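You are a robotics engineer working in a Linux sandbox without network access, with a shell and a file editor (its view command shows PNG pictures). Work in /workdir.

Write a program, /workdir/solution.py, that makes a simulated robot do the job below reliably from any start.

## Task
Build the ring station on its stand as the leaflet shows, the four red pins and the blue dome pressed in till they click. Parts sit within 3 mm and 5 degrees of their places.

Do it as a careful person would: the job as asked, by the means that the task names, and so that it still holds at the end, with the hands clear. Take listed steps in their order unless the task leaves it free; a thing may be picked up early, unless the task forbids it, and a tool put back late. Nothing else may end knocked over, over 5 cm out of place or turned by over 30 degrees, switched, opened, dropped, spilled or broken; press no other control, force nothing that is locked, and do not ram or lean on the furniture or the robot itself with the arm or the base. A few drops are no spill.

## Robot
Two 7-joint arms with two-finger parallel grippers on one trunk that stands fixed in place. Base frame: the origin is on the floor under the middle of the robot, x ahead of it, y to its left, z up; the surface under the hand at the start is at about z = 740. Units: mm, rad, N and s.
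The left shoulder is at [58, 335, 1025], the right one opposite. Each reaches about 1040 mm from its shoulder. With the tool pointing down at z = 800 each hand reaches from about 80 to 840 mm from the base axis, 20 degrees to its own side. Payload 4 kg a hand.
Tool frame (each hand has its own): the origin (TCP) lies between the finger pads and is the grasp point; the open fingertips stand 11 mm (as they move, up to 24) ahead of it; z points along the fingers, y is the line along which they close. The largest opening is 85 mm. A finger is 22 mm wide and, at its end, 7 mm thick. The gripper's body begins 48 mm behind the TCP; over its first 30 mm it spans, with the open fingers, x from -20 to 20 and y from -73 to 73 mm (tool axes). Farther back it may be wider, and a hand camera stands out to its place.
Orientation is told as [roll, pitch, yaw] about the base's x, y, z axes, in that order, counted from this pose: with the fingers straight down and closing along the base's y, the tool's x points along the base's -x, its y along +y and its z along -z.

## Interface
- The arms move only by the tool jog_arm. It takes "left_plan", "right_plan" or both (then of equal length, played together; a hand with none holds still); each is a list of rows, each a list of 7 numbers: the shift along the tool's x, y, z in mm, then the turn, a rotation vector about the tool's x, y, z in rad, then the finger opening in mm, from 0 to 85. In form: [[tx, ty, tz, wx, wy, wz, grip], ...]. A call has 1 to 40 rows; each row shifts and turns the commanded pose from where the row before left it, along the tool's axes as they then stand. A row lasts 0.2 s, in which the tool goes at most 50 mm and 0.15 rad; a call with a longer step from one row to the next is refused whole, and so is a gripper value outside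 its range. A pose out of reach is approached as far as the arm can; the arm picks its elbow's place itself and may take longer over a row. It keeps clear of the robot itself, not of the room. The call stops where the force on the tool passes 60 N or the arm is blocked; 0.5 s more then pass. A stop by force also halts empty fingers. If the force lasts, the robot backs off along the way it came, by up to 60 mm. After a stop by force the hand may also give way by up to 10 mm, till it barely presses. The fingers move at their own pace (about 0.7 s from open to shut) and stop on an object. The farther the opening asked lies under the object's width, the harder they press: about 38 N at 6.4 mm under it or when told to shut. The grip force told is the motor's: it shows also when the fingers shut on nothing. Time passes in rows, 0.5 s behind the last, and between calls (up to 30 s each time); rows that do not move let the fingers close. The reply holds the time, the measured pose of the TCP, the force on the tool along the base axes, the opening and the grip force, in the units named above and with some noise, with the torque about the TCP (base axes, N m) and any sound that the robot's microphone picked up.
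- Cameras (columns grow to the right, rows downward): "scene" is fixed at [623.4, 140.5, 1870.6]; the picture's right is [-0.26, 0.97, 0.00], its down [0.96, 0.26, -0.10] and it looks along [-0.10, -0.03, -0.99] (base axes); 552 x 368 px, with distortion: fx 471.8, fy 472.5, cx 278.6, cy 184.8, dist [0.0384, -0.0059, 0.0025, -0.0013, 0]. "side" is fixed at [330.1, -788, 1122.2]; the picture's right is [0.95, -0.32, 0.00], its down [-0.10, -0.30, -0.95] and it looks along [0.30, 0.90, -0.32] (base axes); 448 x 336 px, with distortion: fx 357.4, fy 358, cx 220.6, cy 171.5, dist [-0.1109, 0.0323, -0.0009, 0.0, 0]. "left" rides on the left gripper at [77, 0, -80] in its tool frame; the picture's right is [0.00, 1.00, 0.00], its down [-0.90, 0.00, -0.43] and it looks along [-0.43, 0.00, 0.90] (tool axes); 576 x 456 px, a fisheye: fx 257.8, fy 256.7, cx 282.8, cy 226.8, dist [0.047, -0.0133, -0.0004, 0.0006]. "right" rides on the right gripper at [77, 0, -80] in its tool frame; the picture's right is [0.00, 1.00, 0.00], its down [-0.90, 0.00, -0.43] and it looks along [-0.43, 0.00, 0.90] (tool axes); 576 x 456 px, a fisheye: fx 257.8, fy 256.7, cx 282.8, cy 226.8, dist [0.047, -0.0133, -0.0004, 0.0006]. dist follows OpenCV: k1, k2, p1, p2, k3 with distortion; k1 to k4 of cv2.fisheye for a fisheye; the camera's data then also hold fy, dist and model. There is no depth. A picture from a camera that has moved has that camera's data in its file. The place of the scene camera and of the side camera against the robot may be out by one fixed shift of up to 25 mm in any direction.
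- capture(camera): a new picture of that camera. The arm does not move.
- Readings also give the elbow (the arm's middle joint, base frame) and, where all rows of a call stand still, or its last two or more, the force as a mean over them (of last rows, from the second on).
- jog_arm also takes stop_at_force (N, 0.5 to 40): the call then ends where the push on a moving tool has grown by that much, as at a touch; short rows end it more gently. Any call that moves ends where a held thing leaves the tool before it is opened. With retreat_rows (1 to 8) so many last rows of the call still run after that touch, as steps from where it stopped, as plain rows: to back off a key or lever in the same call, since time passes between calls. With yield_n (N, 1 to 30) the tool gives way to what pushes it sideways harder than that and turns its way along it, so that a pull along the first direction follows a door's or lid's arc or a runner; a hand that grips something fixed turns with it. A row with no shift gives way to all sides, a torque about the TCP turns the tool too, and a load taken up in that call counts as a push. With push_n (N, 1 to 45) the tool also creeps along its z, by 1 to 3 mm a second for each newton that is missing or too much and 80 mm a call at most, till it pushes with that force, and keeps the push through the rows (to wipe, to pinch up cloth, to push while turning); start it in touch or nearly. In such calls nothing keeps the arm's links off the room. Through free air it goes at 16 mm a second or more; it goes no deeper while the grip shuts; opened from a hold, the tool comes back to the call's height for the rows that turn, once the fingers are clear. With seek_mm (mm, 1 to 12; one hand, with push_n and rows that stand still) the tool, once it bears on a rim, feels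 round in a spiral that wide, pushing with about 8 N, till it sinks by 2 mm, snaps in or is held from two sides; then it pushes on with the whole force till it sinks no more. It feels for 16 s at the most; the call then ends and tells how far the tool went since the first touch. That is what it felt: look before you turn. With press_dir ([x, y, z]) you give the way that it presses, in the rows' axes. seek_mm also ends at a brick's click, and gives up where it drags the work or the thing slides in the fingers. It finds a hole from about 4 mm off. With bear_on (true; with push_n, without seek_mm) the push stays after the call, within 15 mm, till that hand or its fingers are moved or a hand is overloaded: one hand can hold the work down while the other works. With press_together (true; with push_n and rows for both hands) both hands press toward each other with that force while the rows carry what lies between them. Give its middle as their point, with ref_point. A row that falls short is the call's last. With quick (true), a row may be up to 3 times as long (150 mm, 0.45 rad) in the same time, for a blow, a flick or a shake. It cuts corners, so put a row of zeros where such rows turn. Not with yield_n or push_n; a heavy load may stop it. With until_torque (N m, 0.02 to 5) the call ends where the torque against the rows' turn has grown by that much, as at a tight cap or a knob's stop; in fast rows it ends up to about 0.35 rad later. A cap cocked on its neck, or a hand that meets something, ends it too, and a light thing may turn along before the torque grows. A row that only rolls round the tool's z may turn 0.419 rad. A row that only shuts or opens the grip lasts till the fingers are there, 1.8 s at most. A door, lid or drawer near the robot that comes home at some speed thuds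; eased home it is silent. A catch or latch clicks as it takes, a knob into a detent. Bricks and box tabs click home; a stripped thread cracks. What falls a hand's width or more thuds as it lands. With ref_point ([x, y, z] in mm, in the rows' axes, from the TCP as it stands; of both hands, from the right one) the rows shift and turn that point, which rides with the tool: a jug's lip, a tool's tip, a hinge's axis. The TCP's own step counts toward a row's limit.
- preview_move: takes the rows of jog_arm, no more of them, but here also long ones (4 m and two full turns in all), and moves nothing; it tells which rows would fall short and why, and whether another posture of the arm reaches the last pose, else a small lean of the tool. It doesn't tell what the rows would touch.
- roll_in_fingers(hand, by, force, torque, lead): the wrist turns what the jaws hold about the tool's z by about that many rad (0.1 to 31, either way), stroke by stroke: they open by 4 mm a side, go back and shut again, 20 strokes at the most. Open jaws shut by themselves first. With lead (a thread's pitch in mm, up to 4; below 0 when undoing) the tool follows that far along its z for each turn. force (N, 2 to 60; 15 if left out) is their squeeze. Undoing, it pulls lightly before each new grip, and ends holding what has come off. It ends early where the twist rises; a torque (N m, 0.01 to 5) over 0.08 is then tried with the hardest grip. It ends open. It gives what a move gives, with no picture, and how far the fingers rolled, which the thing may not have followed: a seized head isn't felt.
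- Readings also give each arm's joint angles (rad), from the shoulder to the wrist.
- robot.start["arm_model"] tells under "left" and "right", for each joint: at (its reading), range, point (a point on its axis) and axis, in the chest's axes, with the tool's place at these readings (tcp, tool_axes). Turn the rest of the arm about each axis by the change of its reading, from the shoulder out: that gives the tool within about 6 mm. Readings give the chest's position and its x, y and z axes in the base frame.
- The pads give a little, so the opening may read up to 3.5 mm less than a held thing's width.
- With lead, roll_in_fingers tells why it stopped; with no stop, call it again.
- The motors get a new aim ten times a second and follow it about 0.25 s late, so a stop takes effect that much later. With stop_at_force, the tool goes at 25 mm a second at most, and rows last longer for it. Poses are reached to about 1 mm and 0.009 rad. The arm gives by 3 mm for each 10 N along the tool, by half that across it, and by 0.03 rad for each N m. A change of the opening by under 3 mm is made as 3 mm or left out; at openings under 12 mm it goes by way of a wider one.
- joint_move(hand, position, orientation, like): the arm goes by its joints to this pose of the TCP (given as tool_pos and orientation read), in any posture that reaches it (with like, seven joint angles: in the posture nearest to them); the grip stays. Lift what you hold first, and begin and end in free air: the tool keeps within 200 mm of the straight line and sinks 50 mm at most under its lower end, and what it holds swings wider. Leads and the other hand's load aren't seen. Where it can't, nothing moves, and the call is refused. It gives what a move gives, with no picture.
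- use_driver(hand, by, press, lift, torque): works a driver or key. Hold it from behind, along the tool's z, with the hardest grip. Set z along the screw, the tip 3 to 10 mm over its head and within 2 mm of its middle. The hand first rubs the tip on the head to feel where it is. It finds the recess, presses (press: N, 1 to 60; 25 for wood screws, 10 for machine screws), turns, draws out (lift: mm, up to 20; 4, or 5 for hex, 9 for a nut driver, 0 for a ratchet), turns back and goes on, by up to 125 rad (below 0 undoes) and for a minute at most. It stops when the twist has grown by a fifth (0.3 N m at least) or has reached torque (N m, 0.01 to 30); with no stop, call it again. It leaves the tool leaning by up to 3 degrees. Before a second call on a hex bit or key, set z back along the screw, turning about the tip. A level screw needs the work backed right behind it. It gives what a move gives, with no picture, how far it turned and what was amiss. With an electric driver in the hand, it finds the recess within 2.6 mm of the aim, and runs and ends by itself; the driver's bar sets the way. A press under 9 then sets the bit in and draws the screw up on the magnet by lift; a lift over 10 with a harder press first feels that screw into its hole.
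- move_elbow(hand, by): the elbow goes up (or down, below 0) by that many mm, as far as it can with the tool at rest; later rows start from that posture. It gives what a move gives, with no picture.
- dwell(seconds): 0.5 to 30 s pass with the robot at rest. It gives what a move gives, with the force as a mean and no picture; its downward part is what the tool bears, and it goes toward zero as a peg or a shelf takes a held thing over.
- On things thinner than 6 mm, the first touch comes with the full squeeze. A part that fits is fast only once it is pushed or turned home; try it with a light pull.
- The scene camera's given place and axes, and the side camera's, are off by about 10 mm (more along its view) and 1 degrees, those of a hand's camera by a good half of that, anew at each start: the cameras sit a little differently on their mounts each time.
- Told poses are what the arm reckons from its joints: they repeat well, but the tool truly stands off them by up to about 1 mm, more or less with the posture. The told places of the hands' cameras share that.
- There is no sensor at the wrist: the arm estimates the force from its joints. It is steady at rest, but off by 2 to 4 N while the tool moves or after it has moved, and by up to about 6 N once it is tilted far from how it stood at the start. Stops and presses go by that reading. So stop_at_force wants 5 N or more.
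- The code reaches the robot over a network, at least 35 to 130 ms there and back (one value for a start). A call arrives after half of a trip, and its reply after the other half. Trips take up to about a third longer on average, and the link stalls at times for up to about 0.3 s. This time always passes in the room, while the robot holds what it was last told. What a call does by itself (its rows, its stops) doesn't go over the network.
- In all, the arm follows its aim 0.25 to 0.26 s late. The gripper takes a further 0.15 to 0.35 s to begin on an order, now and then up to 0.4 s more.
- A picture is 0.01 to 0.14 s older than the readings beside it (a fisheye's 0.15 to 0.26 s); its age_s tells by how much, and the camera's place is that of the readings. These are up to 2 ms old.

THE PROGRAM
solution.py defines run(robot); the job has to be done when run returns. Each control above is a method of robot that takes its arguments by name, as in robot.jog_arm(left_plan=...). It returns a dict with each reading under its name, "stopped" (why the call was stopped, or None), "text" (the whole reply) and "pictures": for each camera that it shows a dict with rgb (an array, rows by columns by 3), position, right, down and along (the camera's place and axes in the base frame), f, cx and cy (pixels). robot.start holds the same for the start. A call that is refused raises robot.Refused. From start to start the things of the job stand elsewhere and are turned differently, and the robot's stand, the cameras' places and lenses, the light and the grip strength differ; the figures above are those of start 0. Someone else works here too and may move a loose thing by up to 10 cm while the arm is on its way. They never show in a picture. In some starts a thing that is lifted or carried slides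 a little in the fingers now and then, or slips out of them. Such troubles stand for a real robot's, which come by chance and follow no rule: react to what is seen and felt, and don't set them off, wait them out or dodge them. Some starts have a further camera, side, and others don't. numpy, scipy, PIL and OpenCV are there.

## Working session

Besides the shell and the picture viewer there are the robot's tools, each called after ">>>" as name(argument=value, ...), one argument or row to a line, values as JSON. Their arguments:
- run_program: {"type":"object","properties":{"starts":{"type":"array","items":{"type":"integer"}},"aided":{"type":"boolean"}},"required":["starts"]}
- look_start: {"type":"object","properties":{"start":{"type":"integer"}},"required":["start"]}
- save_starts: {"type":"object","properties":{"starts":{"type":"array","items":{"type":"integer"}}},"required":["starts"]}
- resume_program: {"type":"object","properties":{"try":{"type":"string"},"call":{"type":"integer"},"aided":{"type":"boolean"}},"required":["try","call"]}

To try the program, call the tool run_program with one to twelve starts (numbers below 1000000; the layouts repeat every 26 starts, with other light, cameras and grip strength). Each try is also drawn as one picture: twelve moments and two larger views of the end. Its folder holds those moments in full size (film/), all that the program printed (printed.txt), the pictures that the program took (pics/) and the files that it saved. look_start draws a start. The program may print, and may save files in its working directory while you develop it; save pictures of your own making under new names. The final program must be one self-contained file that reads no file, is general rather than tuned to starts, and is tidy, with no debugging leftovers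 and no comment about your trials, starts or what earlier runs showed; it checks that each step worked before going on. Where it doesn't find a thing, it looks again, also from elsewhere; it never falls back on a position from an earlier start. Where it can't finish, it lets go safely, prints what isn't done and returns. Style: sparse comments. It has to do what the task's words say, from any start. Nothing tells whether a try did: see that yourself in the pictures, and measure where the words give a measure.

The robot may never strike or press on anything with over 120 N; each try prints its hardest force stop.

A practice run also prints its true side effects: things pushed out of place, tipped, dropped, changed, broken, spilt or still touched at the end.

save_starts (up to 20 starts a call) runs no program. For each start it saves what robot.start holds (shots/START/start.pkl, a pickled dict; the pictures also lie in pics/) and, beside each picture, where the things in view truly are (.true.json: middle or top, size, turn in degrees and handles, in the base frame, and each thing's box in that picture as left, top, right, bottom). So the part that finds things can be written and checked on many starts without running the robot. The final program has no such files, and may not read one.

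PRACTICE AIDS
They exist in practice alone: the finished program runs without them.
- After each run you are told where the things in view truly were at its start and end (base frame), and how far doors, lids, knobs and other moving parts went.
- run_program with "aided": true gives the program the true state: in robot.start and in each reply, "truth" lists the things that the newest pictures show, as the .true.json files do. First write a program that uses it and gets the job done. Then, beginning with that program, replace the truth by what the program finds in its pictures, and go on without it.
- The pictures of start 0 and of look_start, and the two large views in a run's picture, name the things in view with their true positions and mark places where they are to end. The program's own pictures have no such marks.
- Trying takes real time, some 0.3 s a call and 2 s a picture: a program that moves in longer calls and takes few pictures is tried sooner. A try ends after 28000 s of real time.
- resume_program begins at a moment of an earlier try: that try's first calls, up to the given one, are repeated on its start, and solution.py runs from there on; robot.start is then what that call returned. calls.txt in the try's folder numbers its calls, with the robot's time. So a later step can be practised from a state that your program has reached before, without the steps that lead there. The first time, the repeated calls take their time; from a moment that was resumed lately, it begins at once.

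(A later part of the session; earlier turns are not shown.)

```bash
cd /workdir; sed -n 1330,1690p solution.py
```

```text
        """Adds the lying parts in these views that are not known yet."""
        if self.wanted():
            overview = self.overview(views)
            for kind in self.wanted():
                for part, shown in overview.find(kind):
                    self.enter(part, shown)
        self.chart()

    def lose(self, point):
        self.gone.append(np.array(point))
        self.chart()

    def doubt(self, part):
        """Forgets what was known of a part, so that it is looked for anew."""
        if part in self.placed:
            self.placed.remove(part)
            self.lose(carry(self.stand, part.middle))
        else:
            self.loose.remove(part)
            self.lose(part.middle)

    def track(self, view):
        """Measures the loose parts near the camera anew; notices those that were moved."""
        for part in list(self.loose):
            distance = np.linalg.norm(part.middle - view.pose[:3, 3])
            if distance > 260 or view.sees(part.skin).mean() < 0.6:
                continue
            guess = raised(part.pose, -self.floor.gap(part.skin) * (part.spread is FLAT))
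            fit = Fit([view], part.kind.shape, guess, part.spread, (8, 5, 3))
            if max(verdict([view], part.kind, fit), fit.score - 0.2) < (0.2 if part.spread is LODGED else 0.4):
                self.doubt(part)
            elif distance < 210:
                part.pose = fit.pose
        self.take_stock([view])

    def sweep(self, arm, points):
        self.make_way(arm)
        return [self.look(arm, carry(self.stand, [x, y * arm.sign, -5]), 290, turns=[0]) for x, y in points]

    def survey(self):
        """Finds the stand, calibrates both cameras on it and looks over the table."""
        self.locate_stand()
        views = []
        for arm in self.arms[::-1]:
            self.make_way(arm)
            views += self.calibrate(arm) + self.sweep(arm, SURVEY_POINTS)
        self.take_stock(views)

    def circle_round(self, point, twist):
        """Views of the point from four sides, with the known things' edges set aside."""
        arm = min(self.arms, key=lambda arm: np.linalg.norm(point - arm.chain.shoulder))
        self.make_way(arm)
        views = [self.look(arm, point, 215, turns=[turn, 0.7 * turn]) for turn in np.array([-2, -0.7, 0.7, 2]) + twist]
        for view in views:
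            self.hide_behind(view)
        if self.near_stand(point):
            self.stand_in(views)
        for view in views:
            view.explain(self.shape, self.stand)
            for part in self.placed:
                view.explain(part.kind.shape, self.stand @ part.pose)
            for part in self.loose:
                view.explain(part.kind.shape, part.pose)
            view.ignore(carry(self.bench, self.leaflet))
            view.cover(carry(self.stand, self.shape.skin))
        return views

    def open_places(self, kind):
        taken = [part.pose[:3, 3] for part in self.placed if part.kind is kind]
        return [place for place in kind.places if not any(np.allclose(place[:3, 3], at, atol=1) for at in taken)]

    def rummage(self, views, kind, point):
        """A part near the point, however it has come to rest; None if none is seen."""
        solid = self.floor.plus([self.fixed, *(part.skin for part in self.loose)], 1)
        roof, support = self.floor.plus(self.built(), 1), solid.plus(self.built(), 1)

        def weighed(start):
            fit = Fit(views, kind.shape, start, (3, 3, 3, 0.12, 0.12, 0.12), (7, 4, 3))
            skin = carry(fit.pose, kind.shape.skin)
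            bulk = skin[kind.shape.skin[:, 2] >= 0]
            height = bulk[:, 2] + 2
            buried = (height < solid.under(bulk)) | (height > self.stand[2, 3] + SEAT + 2) & (height < roof.under(bulk))
            shown = min(1, fit.count / (30 * len(views)))
            likely = shown * ramp(buried.mean(), 0.4, 0.2) * ramp(support.gap(skin), 9, 4)
            return likely * verdict(views, kind, fit), likely * fit.score, fit.pose

        starts = likely_poses(views, kind, point, self.floor)
        if self.near_stand(point):
            places = self.open_places(kind) or self.open_places(self.kinds[1])
            starts += [raised(self.stand @ place, proud) for place in places for proud in {0, kind.proud}]
        found = [weighed(T) for T in starts]
        if kind.paint == RED:
            found += [weighed(swivelled(views, T)) for *_, T in sorted(found, key=lambda one: -one[1])[:6]]
        score, _, T = max(found, key=first)
        return Part(kind, T, LODGED) if score > 0.4 else None

    def level(self, part):
        """Takes a part that seems to lie flat and free as lying exactly so."""
        kind, skin = part.kind, part.skin
        if (kind.tilt(part.pose) < (0.3 if kind.paint == BLUE else 0.1) and not self.at_stand(part)
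                and np.ptp(self.floor.under(skin)) < 1 and -4 < self.floor.gap(skin) < 2.5):
            axis = np.abs(kind.lying[2, ::2]).argmin() * 2
            T = spin((heading(part.pose[:3, axis]) - heading(kind.lying[:3, axis])) * Z) @ kind.lying
            T = pose(part.middle - carry(T, kind.middle)) @ T
            part.pose, part.spread = raised(T, -self.floor.gap(carry(T, kind.shape.skin))), FLAT

    def look_round(self, point, twist):
        """Looks closely for missing parts near the point."""
        views = self.circle_round(point, twist)
        for kind in self.wanted():
            part = self.rummage(views, kind, point) or next((part for part, _ in self.overview(views).find(kind)), None)
            if part and np.linalg.norm((part.middle - point)[:2]) > 60:
                views, point = self.circle_round(part.middle, twist), part.middle
                part = self.rummage(views, kind, point)
            if part:
                self.level(part)
                self.enter(part, views)
        self.take_stock(views)

    def search(self, kind, again):
        """Looks for missing parts: where they were last seen, then for this kind all over the table."""
        twist = 0.3 * (again % 3 - 1)
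        while self.gone:
            if self.wanted():
                self.look_round(self.gone[-1], twist)
            self.gone.pop()
        blots = [self.stand[:3, 3] + 15 * Z]
        for arm in self.arms:
            if self.missing(kind):
                views = self.sweep(arm, SURVEY_POINTS + polar(45, 2.1 * again)[:2])
                self.take_stock(views)
                blots = self.overview(views).blots(kind)[:2] + blots
        for point in blots:
            if self.missing(kind):
                self.look_round(point, -twist)
        self.chart()


# ---------------------------------------------------------------- planning

Reach = collections.namedtuple("Reach", "cost arm grasp site turn tool opening")
Site = collections.namedtuple("Site", "pose grounds part place", defaults=[None, None])
STANDOFF = 55.0
# Extra opening, room round obstacles, and the cost of making do with these.
FITS = ((12, 5, 0.0), (8, 2, 1.0), (5, 1, 3.0))


class Planner(Stock):
    """Chooses hand and grasp, and a spot to set a part down where no grasp serves both ends."""

    def __init__(self, robot):
        super().__init__(robot)
        self.snags = collections.Counter()

    def grounds(self, without=None):
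        things = [self.fixed, carry(self.bench, self.board), *self.built()]
        things += [part.skin for part in self.loose if part is not without]
        return [self.floor.plus(things, margin) for _, margin, _ in FITS]

    def reach_at(self, arm, kind, grasp, site, turn):
        """How well the hand can hold a part at that site; None if it can't."""
        T, best = site.pose @ turn @ grasp.pose, None
        to_other_hand = carry(T, [0 * Z, arm.chain.wrist]) - PARKED * [1, -arm.sign, 1]
        if (np.linalg.norm(to_other_hand[:, :2], axis=1) < [240, 200]).any():
            return None
        for (play, _, cost), ground in zip(FITS, site.grounds):
            hand = np.vstack([body_points(grasp.width + play), body_points(grasp.width)[::5]])
            lift = max(0.0, 1.2 - ground.gap(carry(T, hand)))
            cost += 0.8 * lift
            if lift > (kind.leeway if site.part else 0.6) or best and best.cost < cost:
                continue
            tool = raised(T, lift)
            if not site.part or all(ground.gap(carry(tool, hand - back * Z)) > 1 for back in (6, 14, 25, 40, STANDOFF)):
                best = Reach(cost, arm, grasp, site, turn, tool, grasp.width + play)
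            if best and best.cost < 1:
                break
        if not best:
            return None
        above = self.aloft(body_points(best.opening, kind, inv(grasp.pose)), best.tool)
        q = arm.chain.posture(best.tool)
        others = [above] + ([best.tool @ pose(-STANDOFF * Z)] if site.part else [])
        if q is None or any(arm.chain.posture(P) is None for P in others):
            return None
        strain = max(0, 25 - arm.chain.slack(above)) / 15 + 0.1 * abs(q[6]) + 2 * max(0, 0.55 - q[5])
        snags = sum(max(0, self.snags[choice] - 1) for choice in (arm, grasp, site.part))
        return best._replace(cost=best.cost + strain + snags + 6 * T[2, 1] ** 2)

    def reach(self, arm, kind, grasp, sites, turns=None):
        """A good way to hold a part so at one of the sites; None if there is none."""
        options, best = [], None
        for site, turn in itertools.product(sites, turns or kind.turns):
            T = site.pose @ turn @ grasp.pose
            if T[2, 2] < -0.52 and abs(T[2, 1]) < 0.55 and arm.chain.slack(T) > 6:
                away = unit((T[:3, 3] - arm.chain.shoulder) * [1, 1, 0])
                options.append((6 * T[2, 1] ** 2 + 0.15 * (1 - T[:3, 0] @ away), site, turn))
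        for least, site, turn in sorted(options, key=first):
            if best and best.cost < least + 0.3:
                break
            found = self.reach_at(arm, kind, grasp, site, turn)
            if found and (not best or found.cost < best.cost):
                best = found
        return best

    def vacant(self, kind):
        """The places of this kind that are still empty, as the part stands there when it is let go."""
        grounds = self.grounds()
        return [Site(raised(self.stand @ place, kind.proud), grounds, place=place) for place in self.open_places(kind)]

    def count_seated(self, kind):
        """Counts those parts as placed that were found sitting on a place."""
        for part, site in itertools.product(list(self.loose), self.vacant(kind)):
            offs = [offset(site.pose @ turn, part.pose) for turn in kind.turns if part.kind is kind]
            if any(np.hypot(*off[:2]) < 3 and -kind.proud - 3 < off[2] < 4 and np.linalg.norm(off[3:5]) < 0.08
                   and abs(off[5]) < (0.06 if kind.order <= 4 else 0.25) for off in offs):
                part.pose = site.place
                self.loose.remove(part)
                self.placed.append(part)

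    def spare_sites(self, kind, without=None):
        """Flat, free spots within easy reach, each with the part turned in all ways."""
        grounds, spots = self.grounds(without), []
        disc = np.vstack([polar(r, np.arange(40) * TURN / 40) for r in np.arange(0, kind.reach + 28, 7)])
        for x, y in itertools.product(range(340, 620, 30), range(-330, 331, 30)):
            under = grounds[0].under(disc + [x, y, 0])
            if np.ptp(under) < 0.5 and (disc[:, 0] + x).min() > self.stand[0, 3] + TABLE_SPAN[0, 0] + 30:
                spots.append(np.array([x, y, under[0]]))
        chosen = []
        for spot in sorted(spots, key=lambda spot: np.linalg.norm((spot[:2] - [460, 0]) * [2, 1])):
            if all(np.linalg.norm(spot - other) > 110 for other in chosen):
                chosen.append(spot)
        return [[Site(pose(spot, rot(yaw * Z)) @ kind.lying, grounds) for yaw in kind.yaws[::4]]
                for spot in chosen[:4]]

    def handover(self, kind, taken, ends, spots):
        """Where to set down a part, held as in `taken`, so that it can go on to one of the ends."""
        for sites in spots:
            downs = list(filter(None, (self.reach(taken.arm, kind, taken.grasp, [site]) for site in sites)))
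            for end in ends:
                ups = [(self.reach(end.arm, kind, end.grasp, [down.site._replace(part=True)]), down) for down in downs]
                costs = [(up.cost + down.cost + end.cost + end.grasp.cost, down) for up, down in ups if up]
                if costs:
                    return min(costs, key=first)
        return None

    def reaches(self, kind, sites, grasps):
        """The best few ways to hold a part at one of the sites."""
        found = []
        for grasp, arm in itertools.product(grasps, self.arms):
            if len(found) < 6 or grasp.cost < found[-1].cost + found[-1].grasp.cost:
                found += filter(None, [self.reach(arm, kind, grasp, sites)])
                found = sorted(found, key=lambda reach: reach.cost + reach.grasp.cost)[:6]
        return found

    def lay(self, arm, kind, grasp, spots, limit=4.0):
        """Where to set a held part down, as nearly the way it should lie as the hand allows."""
        end = self.reach(arm, kind, grasp, sum(spots, []))
        if end:
            return end
        turned = [hand_pose(0 * Z) @ spin(pitch * Y) @ spin(roll * X) @ inv(grasp.pose)
                  for pitch in np.linspace(-1, 1, 11) for roll in (0, -0.25, 0.25, -0.5, 0.5)]
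        for T in sorted((T for T in turned if kind.tilt(T) < limit), key=kind.tilt):
            skin = carry(T, kind.shape.skin)
            T = pose(-np.r_[skin[:, :2].mean(0), skin[:, 2].min()]) @ T
            sites = [site._replace(pose=pose(site.pose[:3, 3] - kind.lying[:3, 3], rot(yaw * Z)) @ T)
                     for site, *_ in spots[:2] for yaw in np.arange(12 if kind.order <= 4 else 8) * 2.4]
            end = self.reach(arm, kind, grasp, sites, kind.turns[:1])
            if end:
                return end._replace(cost=end.cost + 1 + 4 * kind.tilt(T))
        return None

    def rescue(self, site):
        """A plan for a part that no ordinary grasp serves: any hold, then as good a way to lay it down."""
        kind, spots, plans = site.part.kind, self.spare_sites(site.part.kind, site.part), []

        def promise(grasp):
            return 3 * max(0, np.arccos(-grasp.pose[2, 2]) - 1) * (kind.paint != RED)

        picks = filter(None, (self.reach(arm, kind, grasp, [site]) for grasp in kind.rescues for arm in self.arms))
        for pick in sorted(picks, key=lambda pick: pick.cost + pick.grasp.cost + promise(pick.grasp))[:8]:
            end = self.lay(pick.arm, kind, pick.grasp, spots, 4.0 if self.at_stand(site.part) else 2.0)
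            if end:
                above = carry(end.site.pose, kind.shape.skin)[:, 2].max() - carry(end.tool, 20 * Z)[2]
                plans.append((5 + pick.cost + pick.grasp.cost + end.cost + max(0, above) / 25, pick, end))
        return plans

    def unstack(self):
        """Marks the drum, or else the cross, to be lifted off again, as it bars the way to a fallen part."""
        if not self.placed or self.placed[-1].kind not in self.kinds[3:5]:
            return False
        top = self.placed.pop()
        self.loose.insert(0, Part(top.kind, self.stand @ top.pose, LODGED))
        return True

    def plan(self, kind):
        """A pick, and where that part is to go: its place, or a spot to take it anew."""
        strays = [part for part in self.loose if part.spread is LODGED and (self.at_stand(part) or part.kind is kind)]
        sites = [Site(part.pose, self.grounds(part), part)
                 for part in strays[:1] or [part for part in self.loose if part.kind is kind]]
        if not sites:
            raise Trouble(f"no {kind.name} is to be seen")
        due, kind = kind, sites[0].part.kind
        vacant, plans = self.vacant(kind), []
        exact = [grasp for grasp in kind.grasps if not grasp.makeshift]
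        for grasp, arm in itertools.product(exact if kind is due and len(strays) < 2 else [], self.arms):
            if plans and min(plans, key=first)[0] < grasp.cost + 0.3:
                break
            pick = self.reach(arm, kind, grasp, sites)
            end = pick and self.reach(arm, kind, grasp, vacant)
            if end:
                plans.append((grasp.cost + pick.cost + end.cost, pick, end))
        if not plans or min(plans, key=first)[0] > 6:
            ends = self.reaches(kind, vacant, exact)
            for pick in self.reaches(kind, sites, kind.grasps):
                way = self.handover(kind, pick, ends, self.spare_sites(kind, pick.site.part))
                if way:
                    plans.append((3 + pick.cost + pick.grasp.cost + way[0], pick, way[1]))
                    break
        for site in sites:
            plans = plans or self.rescue(site)
        if not plans and self.at_stand(sites[0].part) and self.unstack():
            return self.plan(due)
        if not plans:
            self.doubt(sites[0].part)
            raise Trouble(f"found no way to take the {kind.name}")
        _, pick, end = min(plans, key=first)
        return pick, end


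# ---------------------------------------------------------------- handling

# How far a held part may be from where it was gripped, along and about the tool's axes.
GRIPPED = (1.5, 0.5, 1.0, 0.006, 0.03, 0.015)
SLID = (6, 0.5, 5, 0.008, 0.25, 0.08)
SWUNG = (6, 0.5, 5, 0.008, 0.7, 0.08)
HARDEST_PRESS = 36
TRIES_PER_PART = 18


def in_hand(view, kind, gripped):
    """Fit of a held part, and whether it has slid in the fingers."""
    axes, guess = view.tool[:3, :3], view.tool @ gripped
    lever, swings = guess[:3, 3] - (view.tool @ PADS)[:3, 3], droops(kind, gripped)
    moves = np.block([[axes, np.cross(axes.T, lever).T], [np.zeros((3, 3)), axes]])
    tight, wide = (moves @ np.diag(np.square(spread)) @ moves.T for spread in (GRIPPED, SWUNG if swings else SLID))
    starts = [view.tool @ pose([x, 0, z]) @ swung(gripped, pitch)
              for x, z, pitch in itertools.product((0, -5, 5), (0, 5), (0, -0.2, 0.2, -0.45, 0.45, *swings[1:]))]
    if kind.clicks:  # The tilt of a pin or the dome does not show from here, only how far it has sunk.
        wide, starts = tight + np.diag([0, 0, 25, 0, 0, 0]), [raised(guess, -depth) for depth in (0, 4, 8)]

    def weighed(spread, reaches, start):
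        prior = np.linalg.inv(spread)
        fit = Fit([view], kind.shape, guess, prior, reaches, start)
        away = offset(guess, fit.pose)
        return fit.score - 0.02 * away @ prior @ away, fit

    merit, fit = weighed(tight, (6, 4, 3), guess)
    rival, slid = max((weighed(wide, (8, 5, 3), start) for start in starts), key=first)
    places = [view.project(carry(T, kind.shape.skin)) for T in (fit.pose, slid.pose)]
    apart = np.percentile(np.linalg.norm(places[0] - places[1], axis=1), 90)
    return (slid, True) if rival > merit + 0.07 and apart > 1.2 else (fit, False)
```

>>> run_program(
  starts=[167,168,169,170,171,172,173,174,175,176],
)

```text
start 167: the program ran to its end; ended at 904 s after 566 calls; force stops 0; side effects: none; picture: runs/031_start167/film.png
truly, at the start (base frame, mm): grey curved beam middle [503.0, 255.0, 755.0], turned 41.0 degrees; white curved beam middle [508.0, -145.0, 756.0], turned 69.0 degrees; grey curved beam middle [412.0, 82.0, 746.0], turned 82.0 degrees; white curved beam middle [558.0, -367.0, 756.0], turned 8.0 degrees; grey curved beam middle [494.0, 448.0, 755.0], turned 88.0 degrees; white curved beam middle [816.0, -314.0, 753.0], turned -15.0 degrees; grey curved beam middle [731.0, 243.0, 755.0], turned -93.0 degrees; white curved beam middle [708.0, -125.0, 756.0], turned 132.0 degrees; spoke cross middle [699.0, 460.0, 756.0], turned -153.0 degrees; striped drum middle [649.0, 324.0, 762.0], turned 95.0 degrees; red pin middle [481.0, -307.0, 752.0], turned 164.0 degrees; red pin middle [594.0, -238.0, 756.0], turned 169.0 degrees; red pin middle [643.0, -349.0, 756.0], turned 100.0 degrees; red pin middle [748.0, -247.0, 756.0], turned -172.0 degrees; blue dome middle [636.0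, -440.0, 751.0], turned 171.0 degrees; project board middle [628.0, 50.0, 762.0], turned -90.0 degrees
truly, at the end (base frame, mm): grey curved beam middle [672.0, 98.0, 787.0], turned -45.0 degrees; white curved beam middle [622.0, -21.0, 801.0], turned 180.0 degrees; grey curved beam middle [574.0, 0.0, 787.0], turned 135.0 degrees; white curved beam middle [553.0, 49.0, 801.0], turned 90.0 degrees; grey curved beam middle [574.0, 98.0, 787.0], turned 45.0 degrees; white curved beam middle [623.0, 118.0, 801.0], turned 0.0 degrees; grey curved beam middle [671.0, -1.0, 787.0], turned -135.0 degrees; white curved beam middle [692.0, 49.0, 801.0], turned -90.0 degrees; spoke cross middle [623.0, 48.0, 788.0], turned -180.0 degrees; striped drum middle [622.0, 48.0, 807.0], turned 75.0 degrees; red pin middle [578.0, 115.0, 796.0], turned 70.0 degrees; red pin middle [556.0, 4.0, 796.0], turned -48.0 degrees; red pin middle [667.0, -18.0, 796.0], turned -70.0 degrees; red pin middle [689.0, 93.0, 796.0], turned 163.0 degrees; blue dome middle [623.0, 49.0, 831.0], turned -143.0 degrees

start 168: the program ran to its end; ended at 898 s after 538 calls; force stops 0; side effects: none; picture: runs/031_start168/film.png
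truly, at the start (base frame, mm): grey curved beam middle [505.0, 409.0, 755.0], turned -84.0 degrees; white curved beam middle [469.0, -119.0, 755.0], turned 176.0 degrees; grey curved beam middle [614.0, 282.0, 755.0], turned -89.0 degrees; white curved beam middle [603.0, -140.0, 756.0], turned -92.0 degrees; grey curved beam middle [667.0, 241.0, 755.0], turned -89.0 degrees; white curved beam middle [667.0, -143.0, 756.0], turned -89.0 degrees; grey curved beam middle [765.0, 313.0, 755.0], turned 21.0 degrees; white curved beam middle [530.0, -248.0, 756.0], turned 177.0 degrees; spoke cross middle [625.0, 451.0, 756.0], turned 7.0 degrees; striped drum middle [497.0, 191.0, 762.0], turned -97.0 degrees; red pin middle [412.0, -46.0, 747.0], turned -67.0 degrees; red pin middle [553.0, -369.0, 752.0], turned -84.0 degrees; red pin middle [753.0, -298.0, 756.0], turned 178.0 degrees; red pin middle [727.0, -399.0, 747.0], turned -97.0 degrees; blue dome middle [844.0, -265.0, 751.0], turned 136.0 degrees; ring stand middle [623.0, 50.0, 788.0], turned -90.0 degrees
truly, at the end (base frame, mm): grey curved beam middle [575.0, 0.0, 787.0], turned 135.0 degrees; white curved beam middle [624.0, -20.0, 801.0], turned 180.0 degrees; grey curved beam middle [576.0, 98.0, 787.0], turned 45.0 degrees; white curved beam middle [625.0, 118.0, 801.0], turned 0.0 degrees; grey curved beam middle [673.0, -1.0, 787.0], turned -135.0 degrees; white curved beam middle [694.0, 49.0, 801.0], turned -90.0 degrees; grey curved beam middle [674.0, 98.0, 787.0], turned -45.0 degrees; white curved beam middle [555.0, 49.0, 801.0], turned 90.0 degrees; spoke cross middle [625.0, 49.0, 788.0], turned -90.0 degrees; striped drum middle [625.0, 49.0, 807.0], turned -99.0 degrees; red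 pin middle [580.0, 115.0, 796.0], turned 116.0 degrees; red pin middle [558.0, 4.0, 796.0], turned -71.0 degrees; red pin middle [691.0, 93.0, 796.0], turned -153.0 degrees; red pin middle [669.0, -18.0, 796.0], turned 171.0 degrees; blue dome middle [624.0, 49.0, 831.0], turned -174.0 degrees

start 169: the program ran to its end; ended at 889 s after 550 calls; force stops 0; side effects: none; picture: runs/031_start169/film.png
truly, at the start (base frame, mm): grey curved beam middle [561.0, 233.0, 755.0], turned 101.0 degrees; white curved beam middle [469.0, -26.0, 753.0], turned 91.0 degrees; grey curved beam middle [397.0, 213.0, 746.0], turned -154.0 degrees; white curved beam middle [674.0, -150.0, 756.0], turned 43.0 degrees; grey curved beam middle [398.0, 369.0, 746.0], turned 139.0 degrees; white curved beam middle [814.0, -282.0, 753.0], turned 174.0 degrees; grey curved beam middle [789.0, 311.0, 754.0], turned -11.0 degrees; white curved beam middle [598.0, -298.0, 756.0], turned -53.0 degrees; spoke cross middle [676.0, 526.0, 752.0], turned -162.0 degrees; striped drum middle [663.0, 348.0, 762.0], turned 58.0 degrees; red pin middle [497.0, -110.0, 756.0], turned -42.0 degrees; red pin middle [486.0, -326.0, 756.0], turned -47.0 degrees; red pin middle [519.0, -362.0, 756.0], turned -98.0 degrees; red pin middle [676.0, -365.0, 756.0], turned 98.0 degrees; blue dome middle [613.0, -440.0, 751.0], turned 153.0 degrees; ring stand middle [623.0, 50.0, 788.0], turned -90.0 degrees
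truly, at the end (base frame, mm): grey curved beam middle [575.0, 1.0, 787.0], turned 135.0 degrees; white curved beam middle [623.0, 120.0, 801.0], turned 0.0 degrees; grey curved beam middle [673.0, 100.0, 787.0], turned -45.0 degrees; white curved beam middle [554.0, 50.0, 801.0], turned 90.0 degrees; grey curved beam middle [574.0, 99.0, 787.0], turned 45.0 degrees; white curved beam middle [693.0, 50.0, 801.0], turned -90.0 degrees; grey curved beam middle [673.0, 1.0, 787.0], turned -135.0 degrees; white curved beam middle [624.0, -19.0, 801.0], turned -180.0 degrees; spoke cross middle [624.0, 50.0, 788.0], turned 180.0 degrees; striped drum middle [623.0, 50.0, 807.0], turned 37.0 degrees; red pin middle [669.0, -16.0, 796.0], turned 114.0 degrees; red pin middle [690.0, 95.0, 796.0], turned -155.0 degrees; red pin middle [579.0, 116.0, 796.0], turned 32.0 degrees; red pin middle [557.0, 5.0, 796.0], turned -25.0 degrees; blue dome middle [624.0, 50.0, 831.0], turned -157.0 degrees

start 170: the program ran to its end; ended at 879 s after 551 calls; force stops 0; side effects: none; picture: runs/031_start170/film.png
truly, at the start (base frame, mm): grey curved beam middle [527.0, 327.0, 755.0], turned 176.0 degrees; white curved beam middle [557.0, -160.0, 756.0], turned 87.0 degrees; grey curved beam middle [632.0, 338.0, 755.0], turned 82.0 degrees; white curved beam middle [532.0, 165.0, 756.0], turned 102.0 degrees; grey curved beam middle [548.0, 501.0, 755.0], turned 79.0 degrees; white curved beam middle [708.0, -78.0, 756.0], turned 165.0 degrees; grey curved beam middle [781.0, 293.0, 755.0], turned -93.0 degrees; white curved beam middle [854.0, -217.0, 753.0], turned -36.0 degrees; spoke cross middle [782.0, 497.0, 756.0], turned -50.0 degrees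; striped drum middle [710.0, 360.0, 762.0], turned -99.0 degrees; red pin middle [492.0, -218.0, 747.0], turned 151.0 degrees; red pin middle [662.0, -231.0, 756.0], turned 108.0 degrees; red pin middle [505.0, -168.0, 747.0], turned -112.0 degrees; red pin middle [635.0, -365.0, 747.0], turned 84.0 degrees; blue dome middle [605.0, -315.0, 760.0], turned 93.0 degrees; ring stand middle [673.0, 100.0, 788.0], turned -90.0 degrees
truly, at the end (base frame, mm): grey curved beam middle [623.0, 148.0, 787.0], turned 45.0 degrees; white curved beam middle [673.0, 30.0, 801.0], turned -180.0 degrees; grey curved beam middle [624.0, 50.0, 787.0], turned 135.0 degrees; white curved beam middle [603.0, 99.0, 801.0], turned 90.0 degrees; grey curved beam middle [722.0, 149.0, 787.0], turned -44.0 degrees; white curved beam middle [742.0, 100.0, 801.0], turned -90.0 degrees; grey curved beam middle [722.0, 50.0, 787.0], turned -135.0 degrees; white curved beam middle [672.0, 169.0, 801.0], turned 0.0 degrees; spoke cross middle [673.0, 99.0, 788.0], turned -90.0 degrees; striped drum middle [672.0, 99.0, 807.0], turned -123.0 degrees; red pin middle [628.0, 165.0, 796.0], turned -25.0 degrees; red pin middle [739.0, 144.0, 796.0], turned 80.0 degrees; red pin middle [718.0, 33.0, 796.0], turned -144.0 degrees; red pin middle [607.0, 54.0, 796.0], turned -154.0 degrees; blue dome middle [673.0, 99.0, 831.0], turned -89.0 degrees

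start 171: the program ran to its end; ended at 16 s after 5 calls; force stops 0; side effects: none; picture: runs/031_start171/film.png
truly, at the start (base frame, mm): grey curved beam middle [577.0, 251.0, 755.0], turned 125.0 degrees; white curved beam middle [460.0, -75.0, 753.0], turned -64.0 degrees; grey curved beam middle [472.0, 217.0, 754.0], turned -84.0 degrees; white curved beam middle [557.0, -250.0, 756.0], turned -135.0 degrees; grey curved beam middle [667.0, 191.0, 755.0], turned -89.0 degrees; white curved beam middle [667.0, -193.0, 756.0], turned -89.0 degrees; grey curved beam middle [731.0, 194.0, 755.0], turned -93.0 degrees; white curved beam middle [735.0, -176.0, 756.0], turned -73.0 degrees; spoke cross middle [720.0, 431.0, 755.0], turned -73.0 degrees; striped drum middle [503.0, 375.0, 762.0], turned -81.0 degrees; red pin middle [548.0, -143.0, 756.0], turned 65.0 degrees; red pin middle [522.0, -378.0, 756.0], turned 124.0 degrees; red pin middle [790.0, -375.0, 747.0], turned -20.0 degrees; red pin middle [451.0, -267.0, 747.0], turned 111.0 degrees; blue dome middle [684.0, -403.0, 760.0], turned 150.0 degrees; ring stand middle [623.0, 0.0, 788.0], turned -90.0 degrees
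truly, at the end (base frame, mm): grey curved beam middle [577.0, 251.0, 755.0], turned 125.0 degrees; white curved beam middle [460.0, -75.0, 753.0], turned -64.0 degrees; grey curved beam middle [472.0, 217.0, 754.0], turned -84.0 degrees; white curved beam middle [557.0, -250.0, 756.0], turned -135.0 degrees; grey curved beam middle [667.0, 191.0, 755.0], turned -89.0 degrees; white curved beam middle [667.0, -193.0, 756.0], turned -89.0 degrees; grey curved beam middle [731.0, 194.0, 755.0], turned -93.0 degrees; white curved beam middle [735.0, -176.0, 756.0], turned -73.0 degrees; spoke cross middle [720.0, 431.0, 755.0], turned -73.0 degrees; striped drum middle [503.0, 375.0, 762.0], turned -81.0 degrees; red pin middle [548.0, -143.0, 756.0], turned 65.0 degrees; red pin middle [522.0, -378.0, 756.0], turned 124.0 degrees; red pin middle [790.0, -375.0, 747.0], turned -20.0 degrees; red pin middle [451.0, -267.0, 747.0], turned 111.0 degrees; blue dome middle [684.0, -403.0, 760.0], turned 150.0 degrees
Stopped (Trouble: a move was stopped: stopped (left hand): the arm was blocked (upper arm on something outside); the commanded pose is now the measured one). Not in place: 4 x grey beam, 4 x white beam, 4 x red pin, 1 x spoke cross, 1 x drum, 1 x blue dome.

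start 172: the program ran to its end; ended at 929 s after 568 calls; force stops 0; side effects: none; picture: runs/031_start172/film.png
truly, at the start (base frame, mm): grey curved beam middle [539.0, 139.0, 755.0], turned -87.0 degrees; white curved beam middle [561.0, -271.0, 756.0], turned -64.0 degrees; grey curved beam middle [603.0, 144.0, 755.0], turned -92.0 degrees; white curved beam middle [581.0, -485.0, 754.0], turned -87.0 degrees; grey curved beam middle [335.0, 95.0, 746.0], turned -92.0 degrees; white curved beam middle [699.0, -231.0, 756.0], turned -162.0 degrees; grey curved beam middle [687.0, 128.0, 755.0], turned -64.0 degrees; white curved beam middle [886.0, -345.0, 747.0], turned 33.0 degrees; spoke cross middle [725.0, 303.0, 756.0], turned 178.0 degrees; striped drum middle [554.0, 381.0, 759.0], turned -125.0 degrees; red pin middle [455.0, -176.0, 747.0], turned -160.0 degrees; red pin middle [492.0, -336.0, 756.0], turned 45.0 degrees; red pin middle [451.0, -250.0, 747.0], turned -170.0 degrees; red pin middle [756.0, -136.0, 756.0], turned 8.0 degrees; blue dome middle [504.0, -382.0, 760.0], turned 110.0 degrees; ring stand middle [623.0, -50.0, 788.0], turned -90.0 degrees
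truly, at the end (base frame, mm): grey curved beam middle [673.0, -1.0, 787.0], turned -45.0 degrees; white curved beam middle [554.0, -50.0, 801.0], turned 90.0 degrees; grey curved beam middle [574.0, -99.0, 787.0], turned 135.0 degrees; white curved beam middle [624.0, 20.0, 801.0], turned 0.0 degrees; grey curved beam middle [673.0, -99.0, 787.0], turned -135.0 degrees; white curved beam middle [624.0, -119.0, 801.0], turned -180.0 degrees; grey curved beam middle [574.0, -1.0, 787.0], turned 45.0 degrees; white curved beam middle [693.0, -50.0, 801.0], turned -90.0 degrees; spoke cross middle [624.0, -50.0, 788.0], turned -180.0 degrees; striped drum middle [623.0, -50.0, 807.0], turned 100.0 degrees; red pin middle [579.0, 16.0, 796.0], turned 178.0 degrees; red pin middle [668.0, -116.0, 796.0], turned 178.0 degrees; red pin middle [690.0, -5.0, 796.0], turned 174.0 degrees; red pin middle [557.0, -95.0, 796.0], turned 117.0 degrees; blue dome middle [623.0, -50.0, 831.0], turned 130.0 degrees

start 173: the program ran to its end; ended at 995 s after 559 calls; force stops 0; side effects: none; picture: runs/031_start173/film.png
truly, at the start (base frame, mm): grey curved beam middle [548.0, 401.0, 755.0], turned 105.0 degrees; white curved beam middle [539.0, -145.0, 756.0], turned -87.0 degrees; grey curved beam middle [421.0, 152.0, 746.0], turned 136.0 degrees; white curved beam middle [596.0, -167.0, 756.0], turned 86.0 degrees; grey curved beam middle [667.0, 241.0, 755.0], turned -89.0 degrees; white curved beam middle [667.0, -143.0, 756.0], turned -89.0 degrees; grey curved beam middle [731.0, 243.0, 755.0], turned -93.0 degrees; white curved beam middle [731.0, -141.0, 756.0], turned -93.0 degrees; spoke cross middle [759.0, 431.0, 756.0], turned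 -88.0 degrees; striped drum middle [466.0, 303.0, 758.0], turned 143.0 degrees; red pin middle [797.0, -235.0, 747.0], turned -7.0 degrees; red pin middle [530.0, -308.0, 756.0], turned -44.0 degrees; red pin middle [477.0, -147.0, 756.0], turned -154.0 degrees; red pin middle [437.0, -216.0, 747.0], turned -12.0 degrees; blue dome middle [507.0, -354.0, 760.0], turned -22.0 degrees; project board middle [628.0, 50.0, 762.0], turned -90.0 degrees
truly, at the end (base frame, mm): grey curved beam middle [672.0, -1.0, 787.0], turned -135.0 degrees; white curved beam middle [623.0, 118.0, 801.0], turned 0.0 degrees; grey curved beam middle [574.0, -1.0, 787.0], turned 135.0 degrees; white curved beam middle [692.0, 48.0, 801.0], turned -90.0 degrees; grey curved beam middle [672.0, 97.0, 787.0], turned -45.0 degrees; white curved beam middle [554.0, 48.0, 801.0], turned 90.0 degrees; grey curved beam middle [574.0, 98.0, 787.0], turned 45.0 degrees; white curved beam middle [623.0, -21.0, 801.0], turned 180.0 degrees; spoke cross middle [623.0, 48.0, 788.0], turned -179.0 degrees; striped drum middle [623.0, 48.0, 807.0], turned 53.0 degrees; red pin middle [557.0, 4.0, 796.0], turned 52.0 degrees; red pin middle [578.0, 115.0, 796.0], turned -150.0 degrees; red pin middle [668.0, -18.0, 796.0], turned 177.0 degrees; red pin middle [689.0, 93.0, 796.0], turned 105.0 degrees; blue dome middle [623.0, 48.0, 831.0], turned 25.0 degrees

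start 174: the program ran to its end; ended at 967 s after 590 calls; force stops 0; side effects: none; picture: runs/031_start174/film.png
truly, at the start (base frame, mm): grey curved beam middle [468.0, 301.0, 752.0], turned 86.0 degrees; white curved beam middle [474.0, -247.0, 756.0], turned 32.0 degrees; grey curved beam middle [494.0, 24.0, 755.0], turned 92.0 degrees; white curved beam middle [603.0, -190.0, 756.0], turned -92.0 degrees; grey curved beam middle [667.0, 191.0, 755.0], turned -89.0 degrees; white curved beam middle [737.0, -220.0, 756.0], turned 93.0 degrees; grey curved beam middle [731.0, 194.0, 755.0], turned -93.0 degrees; white curved beam middle [907.0, -343.0, 747.0], turned 125.0 degrees; spoke cross middle [723.0, 356.0, 756.0], turned 80.0 degrees; striped drum middle [526.0, 167.0, 762.0], turned 170.0 degrees; red pin middle [761.0, 20.0, 756.0], turned 116.0 degrees; red pin middle [638.0, -299.0, 756.0], turned 167.0 degrees; red pin middle [485.0, -350.0, 756.0], turned -32.0 degrees; red pin middle [611.0, -354.0, 756.0], turned 97.0 degrees; blue dome middle [731.0, -462.0, 751.0], turned 3.0 degrees; project board middle [628.0, 0.0, 762.0], turned -90.0 degrees
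truly, at the end (base frame, mm): grey curved beam middle [673.0, -47.0, 787.0], turned -135.0 degrees; white curved beam middle [693.0, 2.0, 801.0], turned -89.0 degrees; grey curved beam middle [575.0, -48.0, 787.0], turned 135.0 degrees; white curved beam middle [624.0, -68.0, 801.0], turned -180.0 degrees; grey curved beam middle [574.0, 50.0, 787.0], turned 45.0 degrees; white curved beam middle [554.0, 1.0, 801.0], turned 91.0 degrees; grey curved beam middle [672.0, 51.0, 787.0], turned -44.0 degrees; white curved beam middle [623.0, 71.0, 801.0], turned 0.0 degrees; spoke cross middle [623.0, 2.0, 788.0], turned 1.0 degrees; striped drum middle [624.0, 2.0, 807.0], turned 178.0 degrees; red pin middle [557.0, -44.0, 796.0], turned -42.0 degrees; red pin middle [578.0, 68.0, 796.0], turned 169.0 degrees; red pin middle [689.0, 47.0, 796.0], turned -132.0 degrees; red pin middle [669.0, -64.0, 796.0], turned -108.0 degrees; blue dome middle [623.0, 2.0, 831.0], turned 32.0 degrees

start 175: the program ran to its end; ended at 1007 s after 565 calls; force stops 0; side effects: none; picture: runs/031_start175/film.png
truly, at the start (base frame, mm): grey curved beam middle [412.0, -8.0, 746.0], turned -62.0 degrees; white curved beam middle [667.0, -474.0, 755.0], turned -24.0 degrees; grey curved beam middle [603.0, 144.0, 755.0], turned -92.0 degrees; white curved beam middle [616.0, -303.0, 756.0], turned 91.0 degrees; grey curved beam middle [667.0, 141.0, 755.0], turned -89.0 degrees; white curved beam middle [667.0, -243.0, 756.0], turned -89.0 degrees; grey curved beam middle [731.0, 144.0, 755.0], turned -93.0 degrees; white curved beam middle [731.0, -240.0, 756.0], turned -93.0 degrees; spoke cross middle [744.0, 360.0, 756.0], turned -139.0 degrees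; striped drum middle [551.0, 367.0, 762.0], turned -43.0 degrees; red pin middle [492.0, -371.0, 756.0], turned 35.0 degrees; red pin middle [826.0, -311.0, 747.0], turned 26.0 degrees; red pin middle [830.0, -430.0, 747.0], turned -27.0 degrees; red pin middle [779.0, -458.0, 751.0], turned 20.0 degrees; blue dome middle [537.0, -439.0, 760.0], turned -47.0 degrees; ring stand middle [623.0, -50.0, 788.0], turned -90.0 degrees
truly, at the end (base frame, mm): grey curved beam middle [672.0, -99.0, 787.0], turned -135.0 degrees; white curved beam middle [623.0, 20.0, 801.0], turned 0.0 degrees; grey curved beam middle [672.0, -1.0, 787.0], turned -45.0 degrees; white curved beam middle [554.0, -50.0, 801.0], turned 90.0 degrees; grey curved beam middle [574.0, -1.0, 787.0], turned 45.0 degrees; white curved beam middle [692.0, -50.0, 801.0], turned -90.0 degrees; grey curved beam middle [574.0, -99.0, 787.0], turned 135.0 degrees; white curved beam middle [623.0, -120.0, 801.0], turned 180.0 degrees; spoke cross middle [623.0, -50.0, 788.0], turned -180.0 degrees; striped drum middle [623.0, -50.0, 807.0], turned -88.0 degrees; red pin middle [668.0, -116.0, 796.0], turned 176.0 degrees; red pin middle [578.0, 16.0, 796.0], turned 60.0 degrees; red pin middle [557.0, -95.0, 796.0], turned 157.0 degrees; red pin middle [690.0, -5.0, 796.0], turned 146.0 degrees; blue dome middle [623.0, -50.0, 831.0], turned -3.0 degrees

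start 176: the program ran to its end; ended at 915 s after 562 calls; force stops 0; side effects: none; picture: runs/031_start176/film.png
truly, at the start (base frame, mm): grey curved beam middle [567.0, 400.0, 755.0], turned -162.0 degrees; white curved beam middle [524.0, -53.0, 756.0], turned -11.0 degrees; grey curved beam middle [469.0, 59.0, 746.0], turned 87.0 degrees; white curved beam middle [653.0, -90.0, 756.0], turned -92.0 degrees; grey curved beam middle [472.0, 254.0, 746.0], turned -71.0 degrees; white curved beam middle [717.0, -93.0, 756.0], turned -89.0 degrees; grey curved beam middle [747.0, 277.0, 755.0], turned 159.0 degrees; white curved beam middle [664.0, -337.0, 752.0], turned 5.0 degrees; spoke cross middle [749.0, 480.0, 756.0], turned -162.0 degrees; striped drum middle [541.0, 482.0, 762.0], turned -21.0 degrees; red pin middle [855.0, -225.0, 747.0], turned -70.0 degrees; red pin middle [829.0, -310.0, 756.0], turned 63.0 degrees; red pin middle [799.0, -122.0, 756.0], turned -138.0 degrees; red pin middle [670.0, -210.0, 756.0], turned 79.0 degrees; blue dome middle [570.0, -153.0, 760.0], turned -80.0 degrees; pins drawer middle [158.0, -606.0, 787.0], slid to 0.0 (shut 0.0, open 115.0)
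truly, at the end (base frame, mm): grey curved beam middle [624.0, 51.0, 787.0], turned 135.0 degrees; white curved beam middle [673.0, 170.0, 801.0], turned 0.0 degrees; grey curved beam middle [723.0, 51.0, 787.0], turned -135.0 degrees; white curved beam middle [604.0, 100.0, 801.0], turned 90.0 degrees; grey curved beam middle [722.0, 149.0, 787.0], turned -45.0 degrees; white curved beam middle [673.0, 31.0, 801.0], turned -180.0 degrees; grey curved beam middle [624.0, 149.0, 787.0], turned 45.0 degrees; white curved beam middle [743.0, 100.0, 801.0], turned -90.0 degrees; spoke cross middle [673.0, 100.0, 788.0], turned -180.0 degrees; striped drum middle [673.0, 101.0, 807.0], turned -60.0 degrees; red pin middle [740.0, 145.0, 796.0], turned 145.0 degrees; red pin middle [718.0, 34.0, 796.0], turned 142.0 degrees; red pin middle [628.0, 166.0, 796.0], turned 64.0 degrees; red pin middle [607.0, 55.0, 796.0], turned -107.0 degrees; blue dome middle [673.0, 100.0, 831.0], turned -59.0 degrees; pins drawer middle [158.0, -606.0, 787.0], slid to 0.0 (shut 0.0, open 115.0)
truly, parts that move: pins drawer slides from 0 (shut) to 115 (open) mm: 0 at the start, 0 to 0 on the way, 0 at the end
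```

View /workdir/runs/031_start171/film.png

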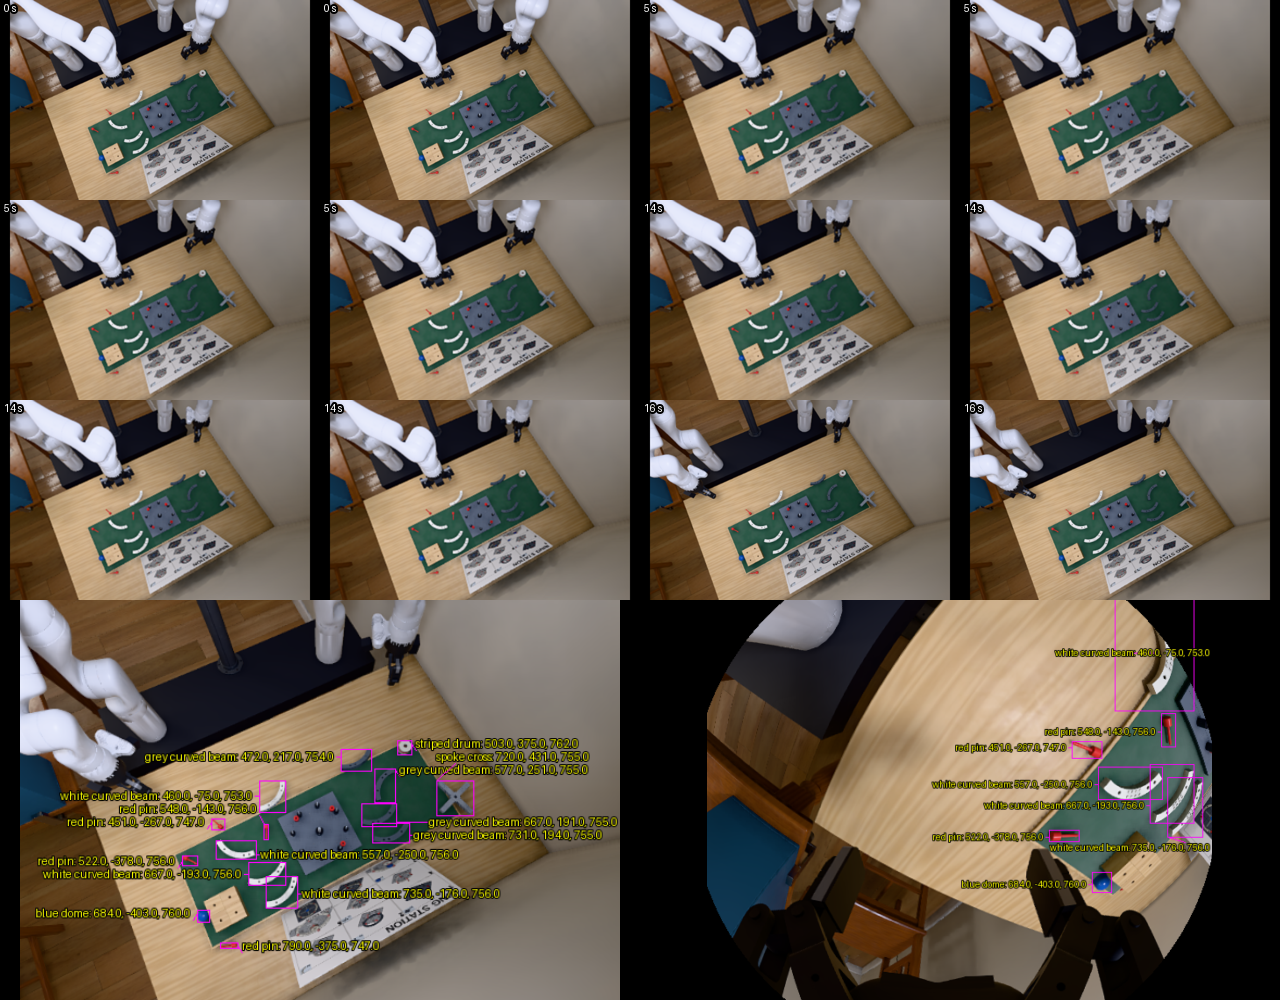

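```bash
cd /workdir; cat runs/031_start171/calls.txt | cut -c1-400; cat runs/031_start171/printed.txt; ls runs/031_start171 runs/031_start171/*/; grep -l "blocked" runs/*/log.txt runs/*/printed.txt runs/*/calls.txt 2>/dev/null | head -20
```

```text
1 3.6 s joint_move
2 5.2 s dwell
3 6.8 s dwell
4 13.7 s joint_move
5 16.4 s joint_move
Stopped (Trouble: a move was stopped: stopped (left hand): the arm was blocked (upper arm on something outside); the commanded pose is now the measured one). Not in place: 4 x grey beam, 4 x white beam, 4 x red pin, 1 x spoke cross, 1 x drum, 1 x blue dome.
runs/031_start171:
calls.txt
film
film.png
pics
printed.txt
solution.py

runs/031_start171/film/:
00_0s.png
01_0s.png
02_5s.png
03_5s.png
04_5s.png
05_5s.png
06_14s.png
07_14s.png
08_14s.png
09_14s.png
10_16s.png
11_16s.png

runs/031_start171/pics/:
000_left.json
000_left.png
000_right.json
000_right.png
000_scene.json
000_scene.png
000_side.json
000_side.png
runs/031_start171/printed.txt
```

>>> save_starts(
  starts=[171],
)

```text
shots/171: start.pkl, pics/000_scene.true.json, pics/000_right.true.json, pics/000_left.true.json, pics/000_side.true.json
```

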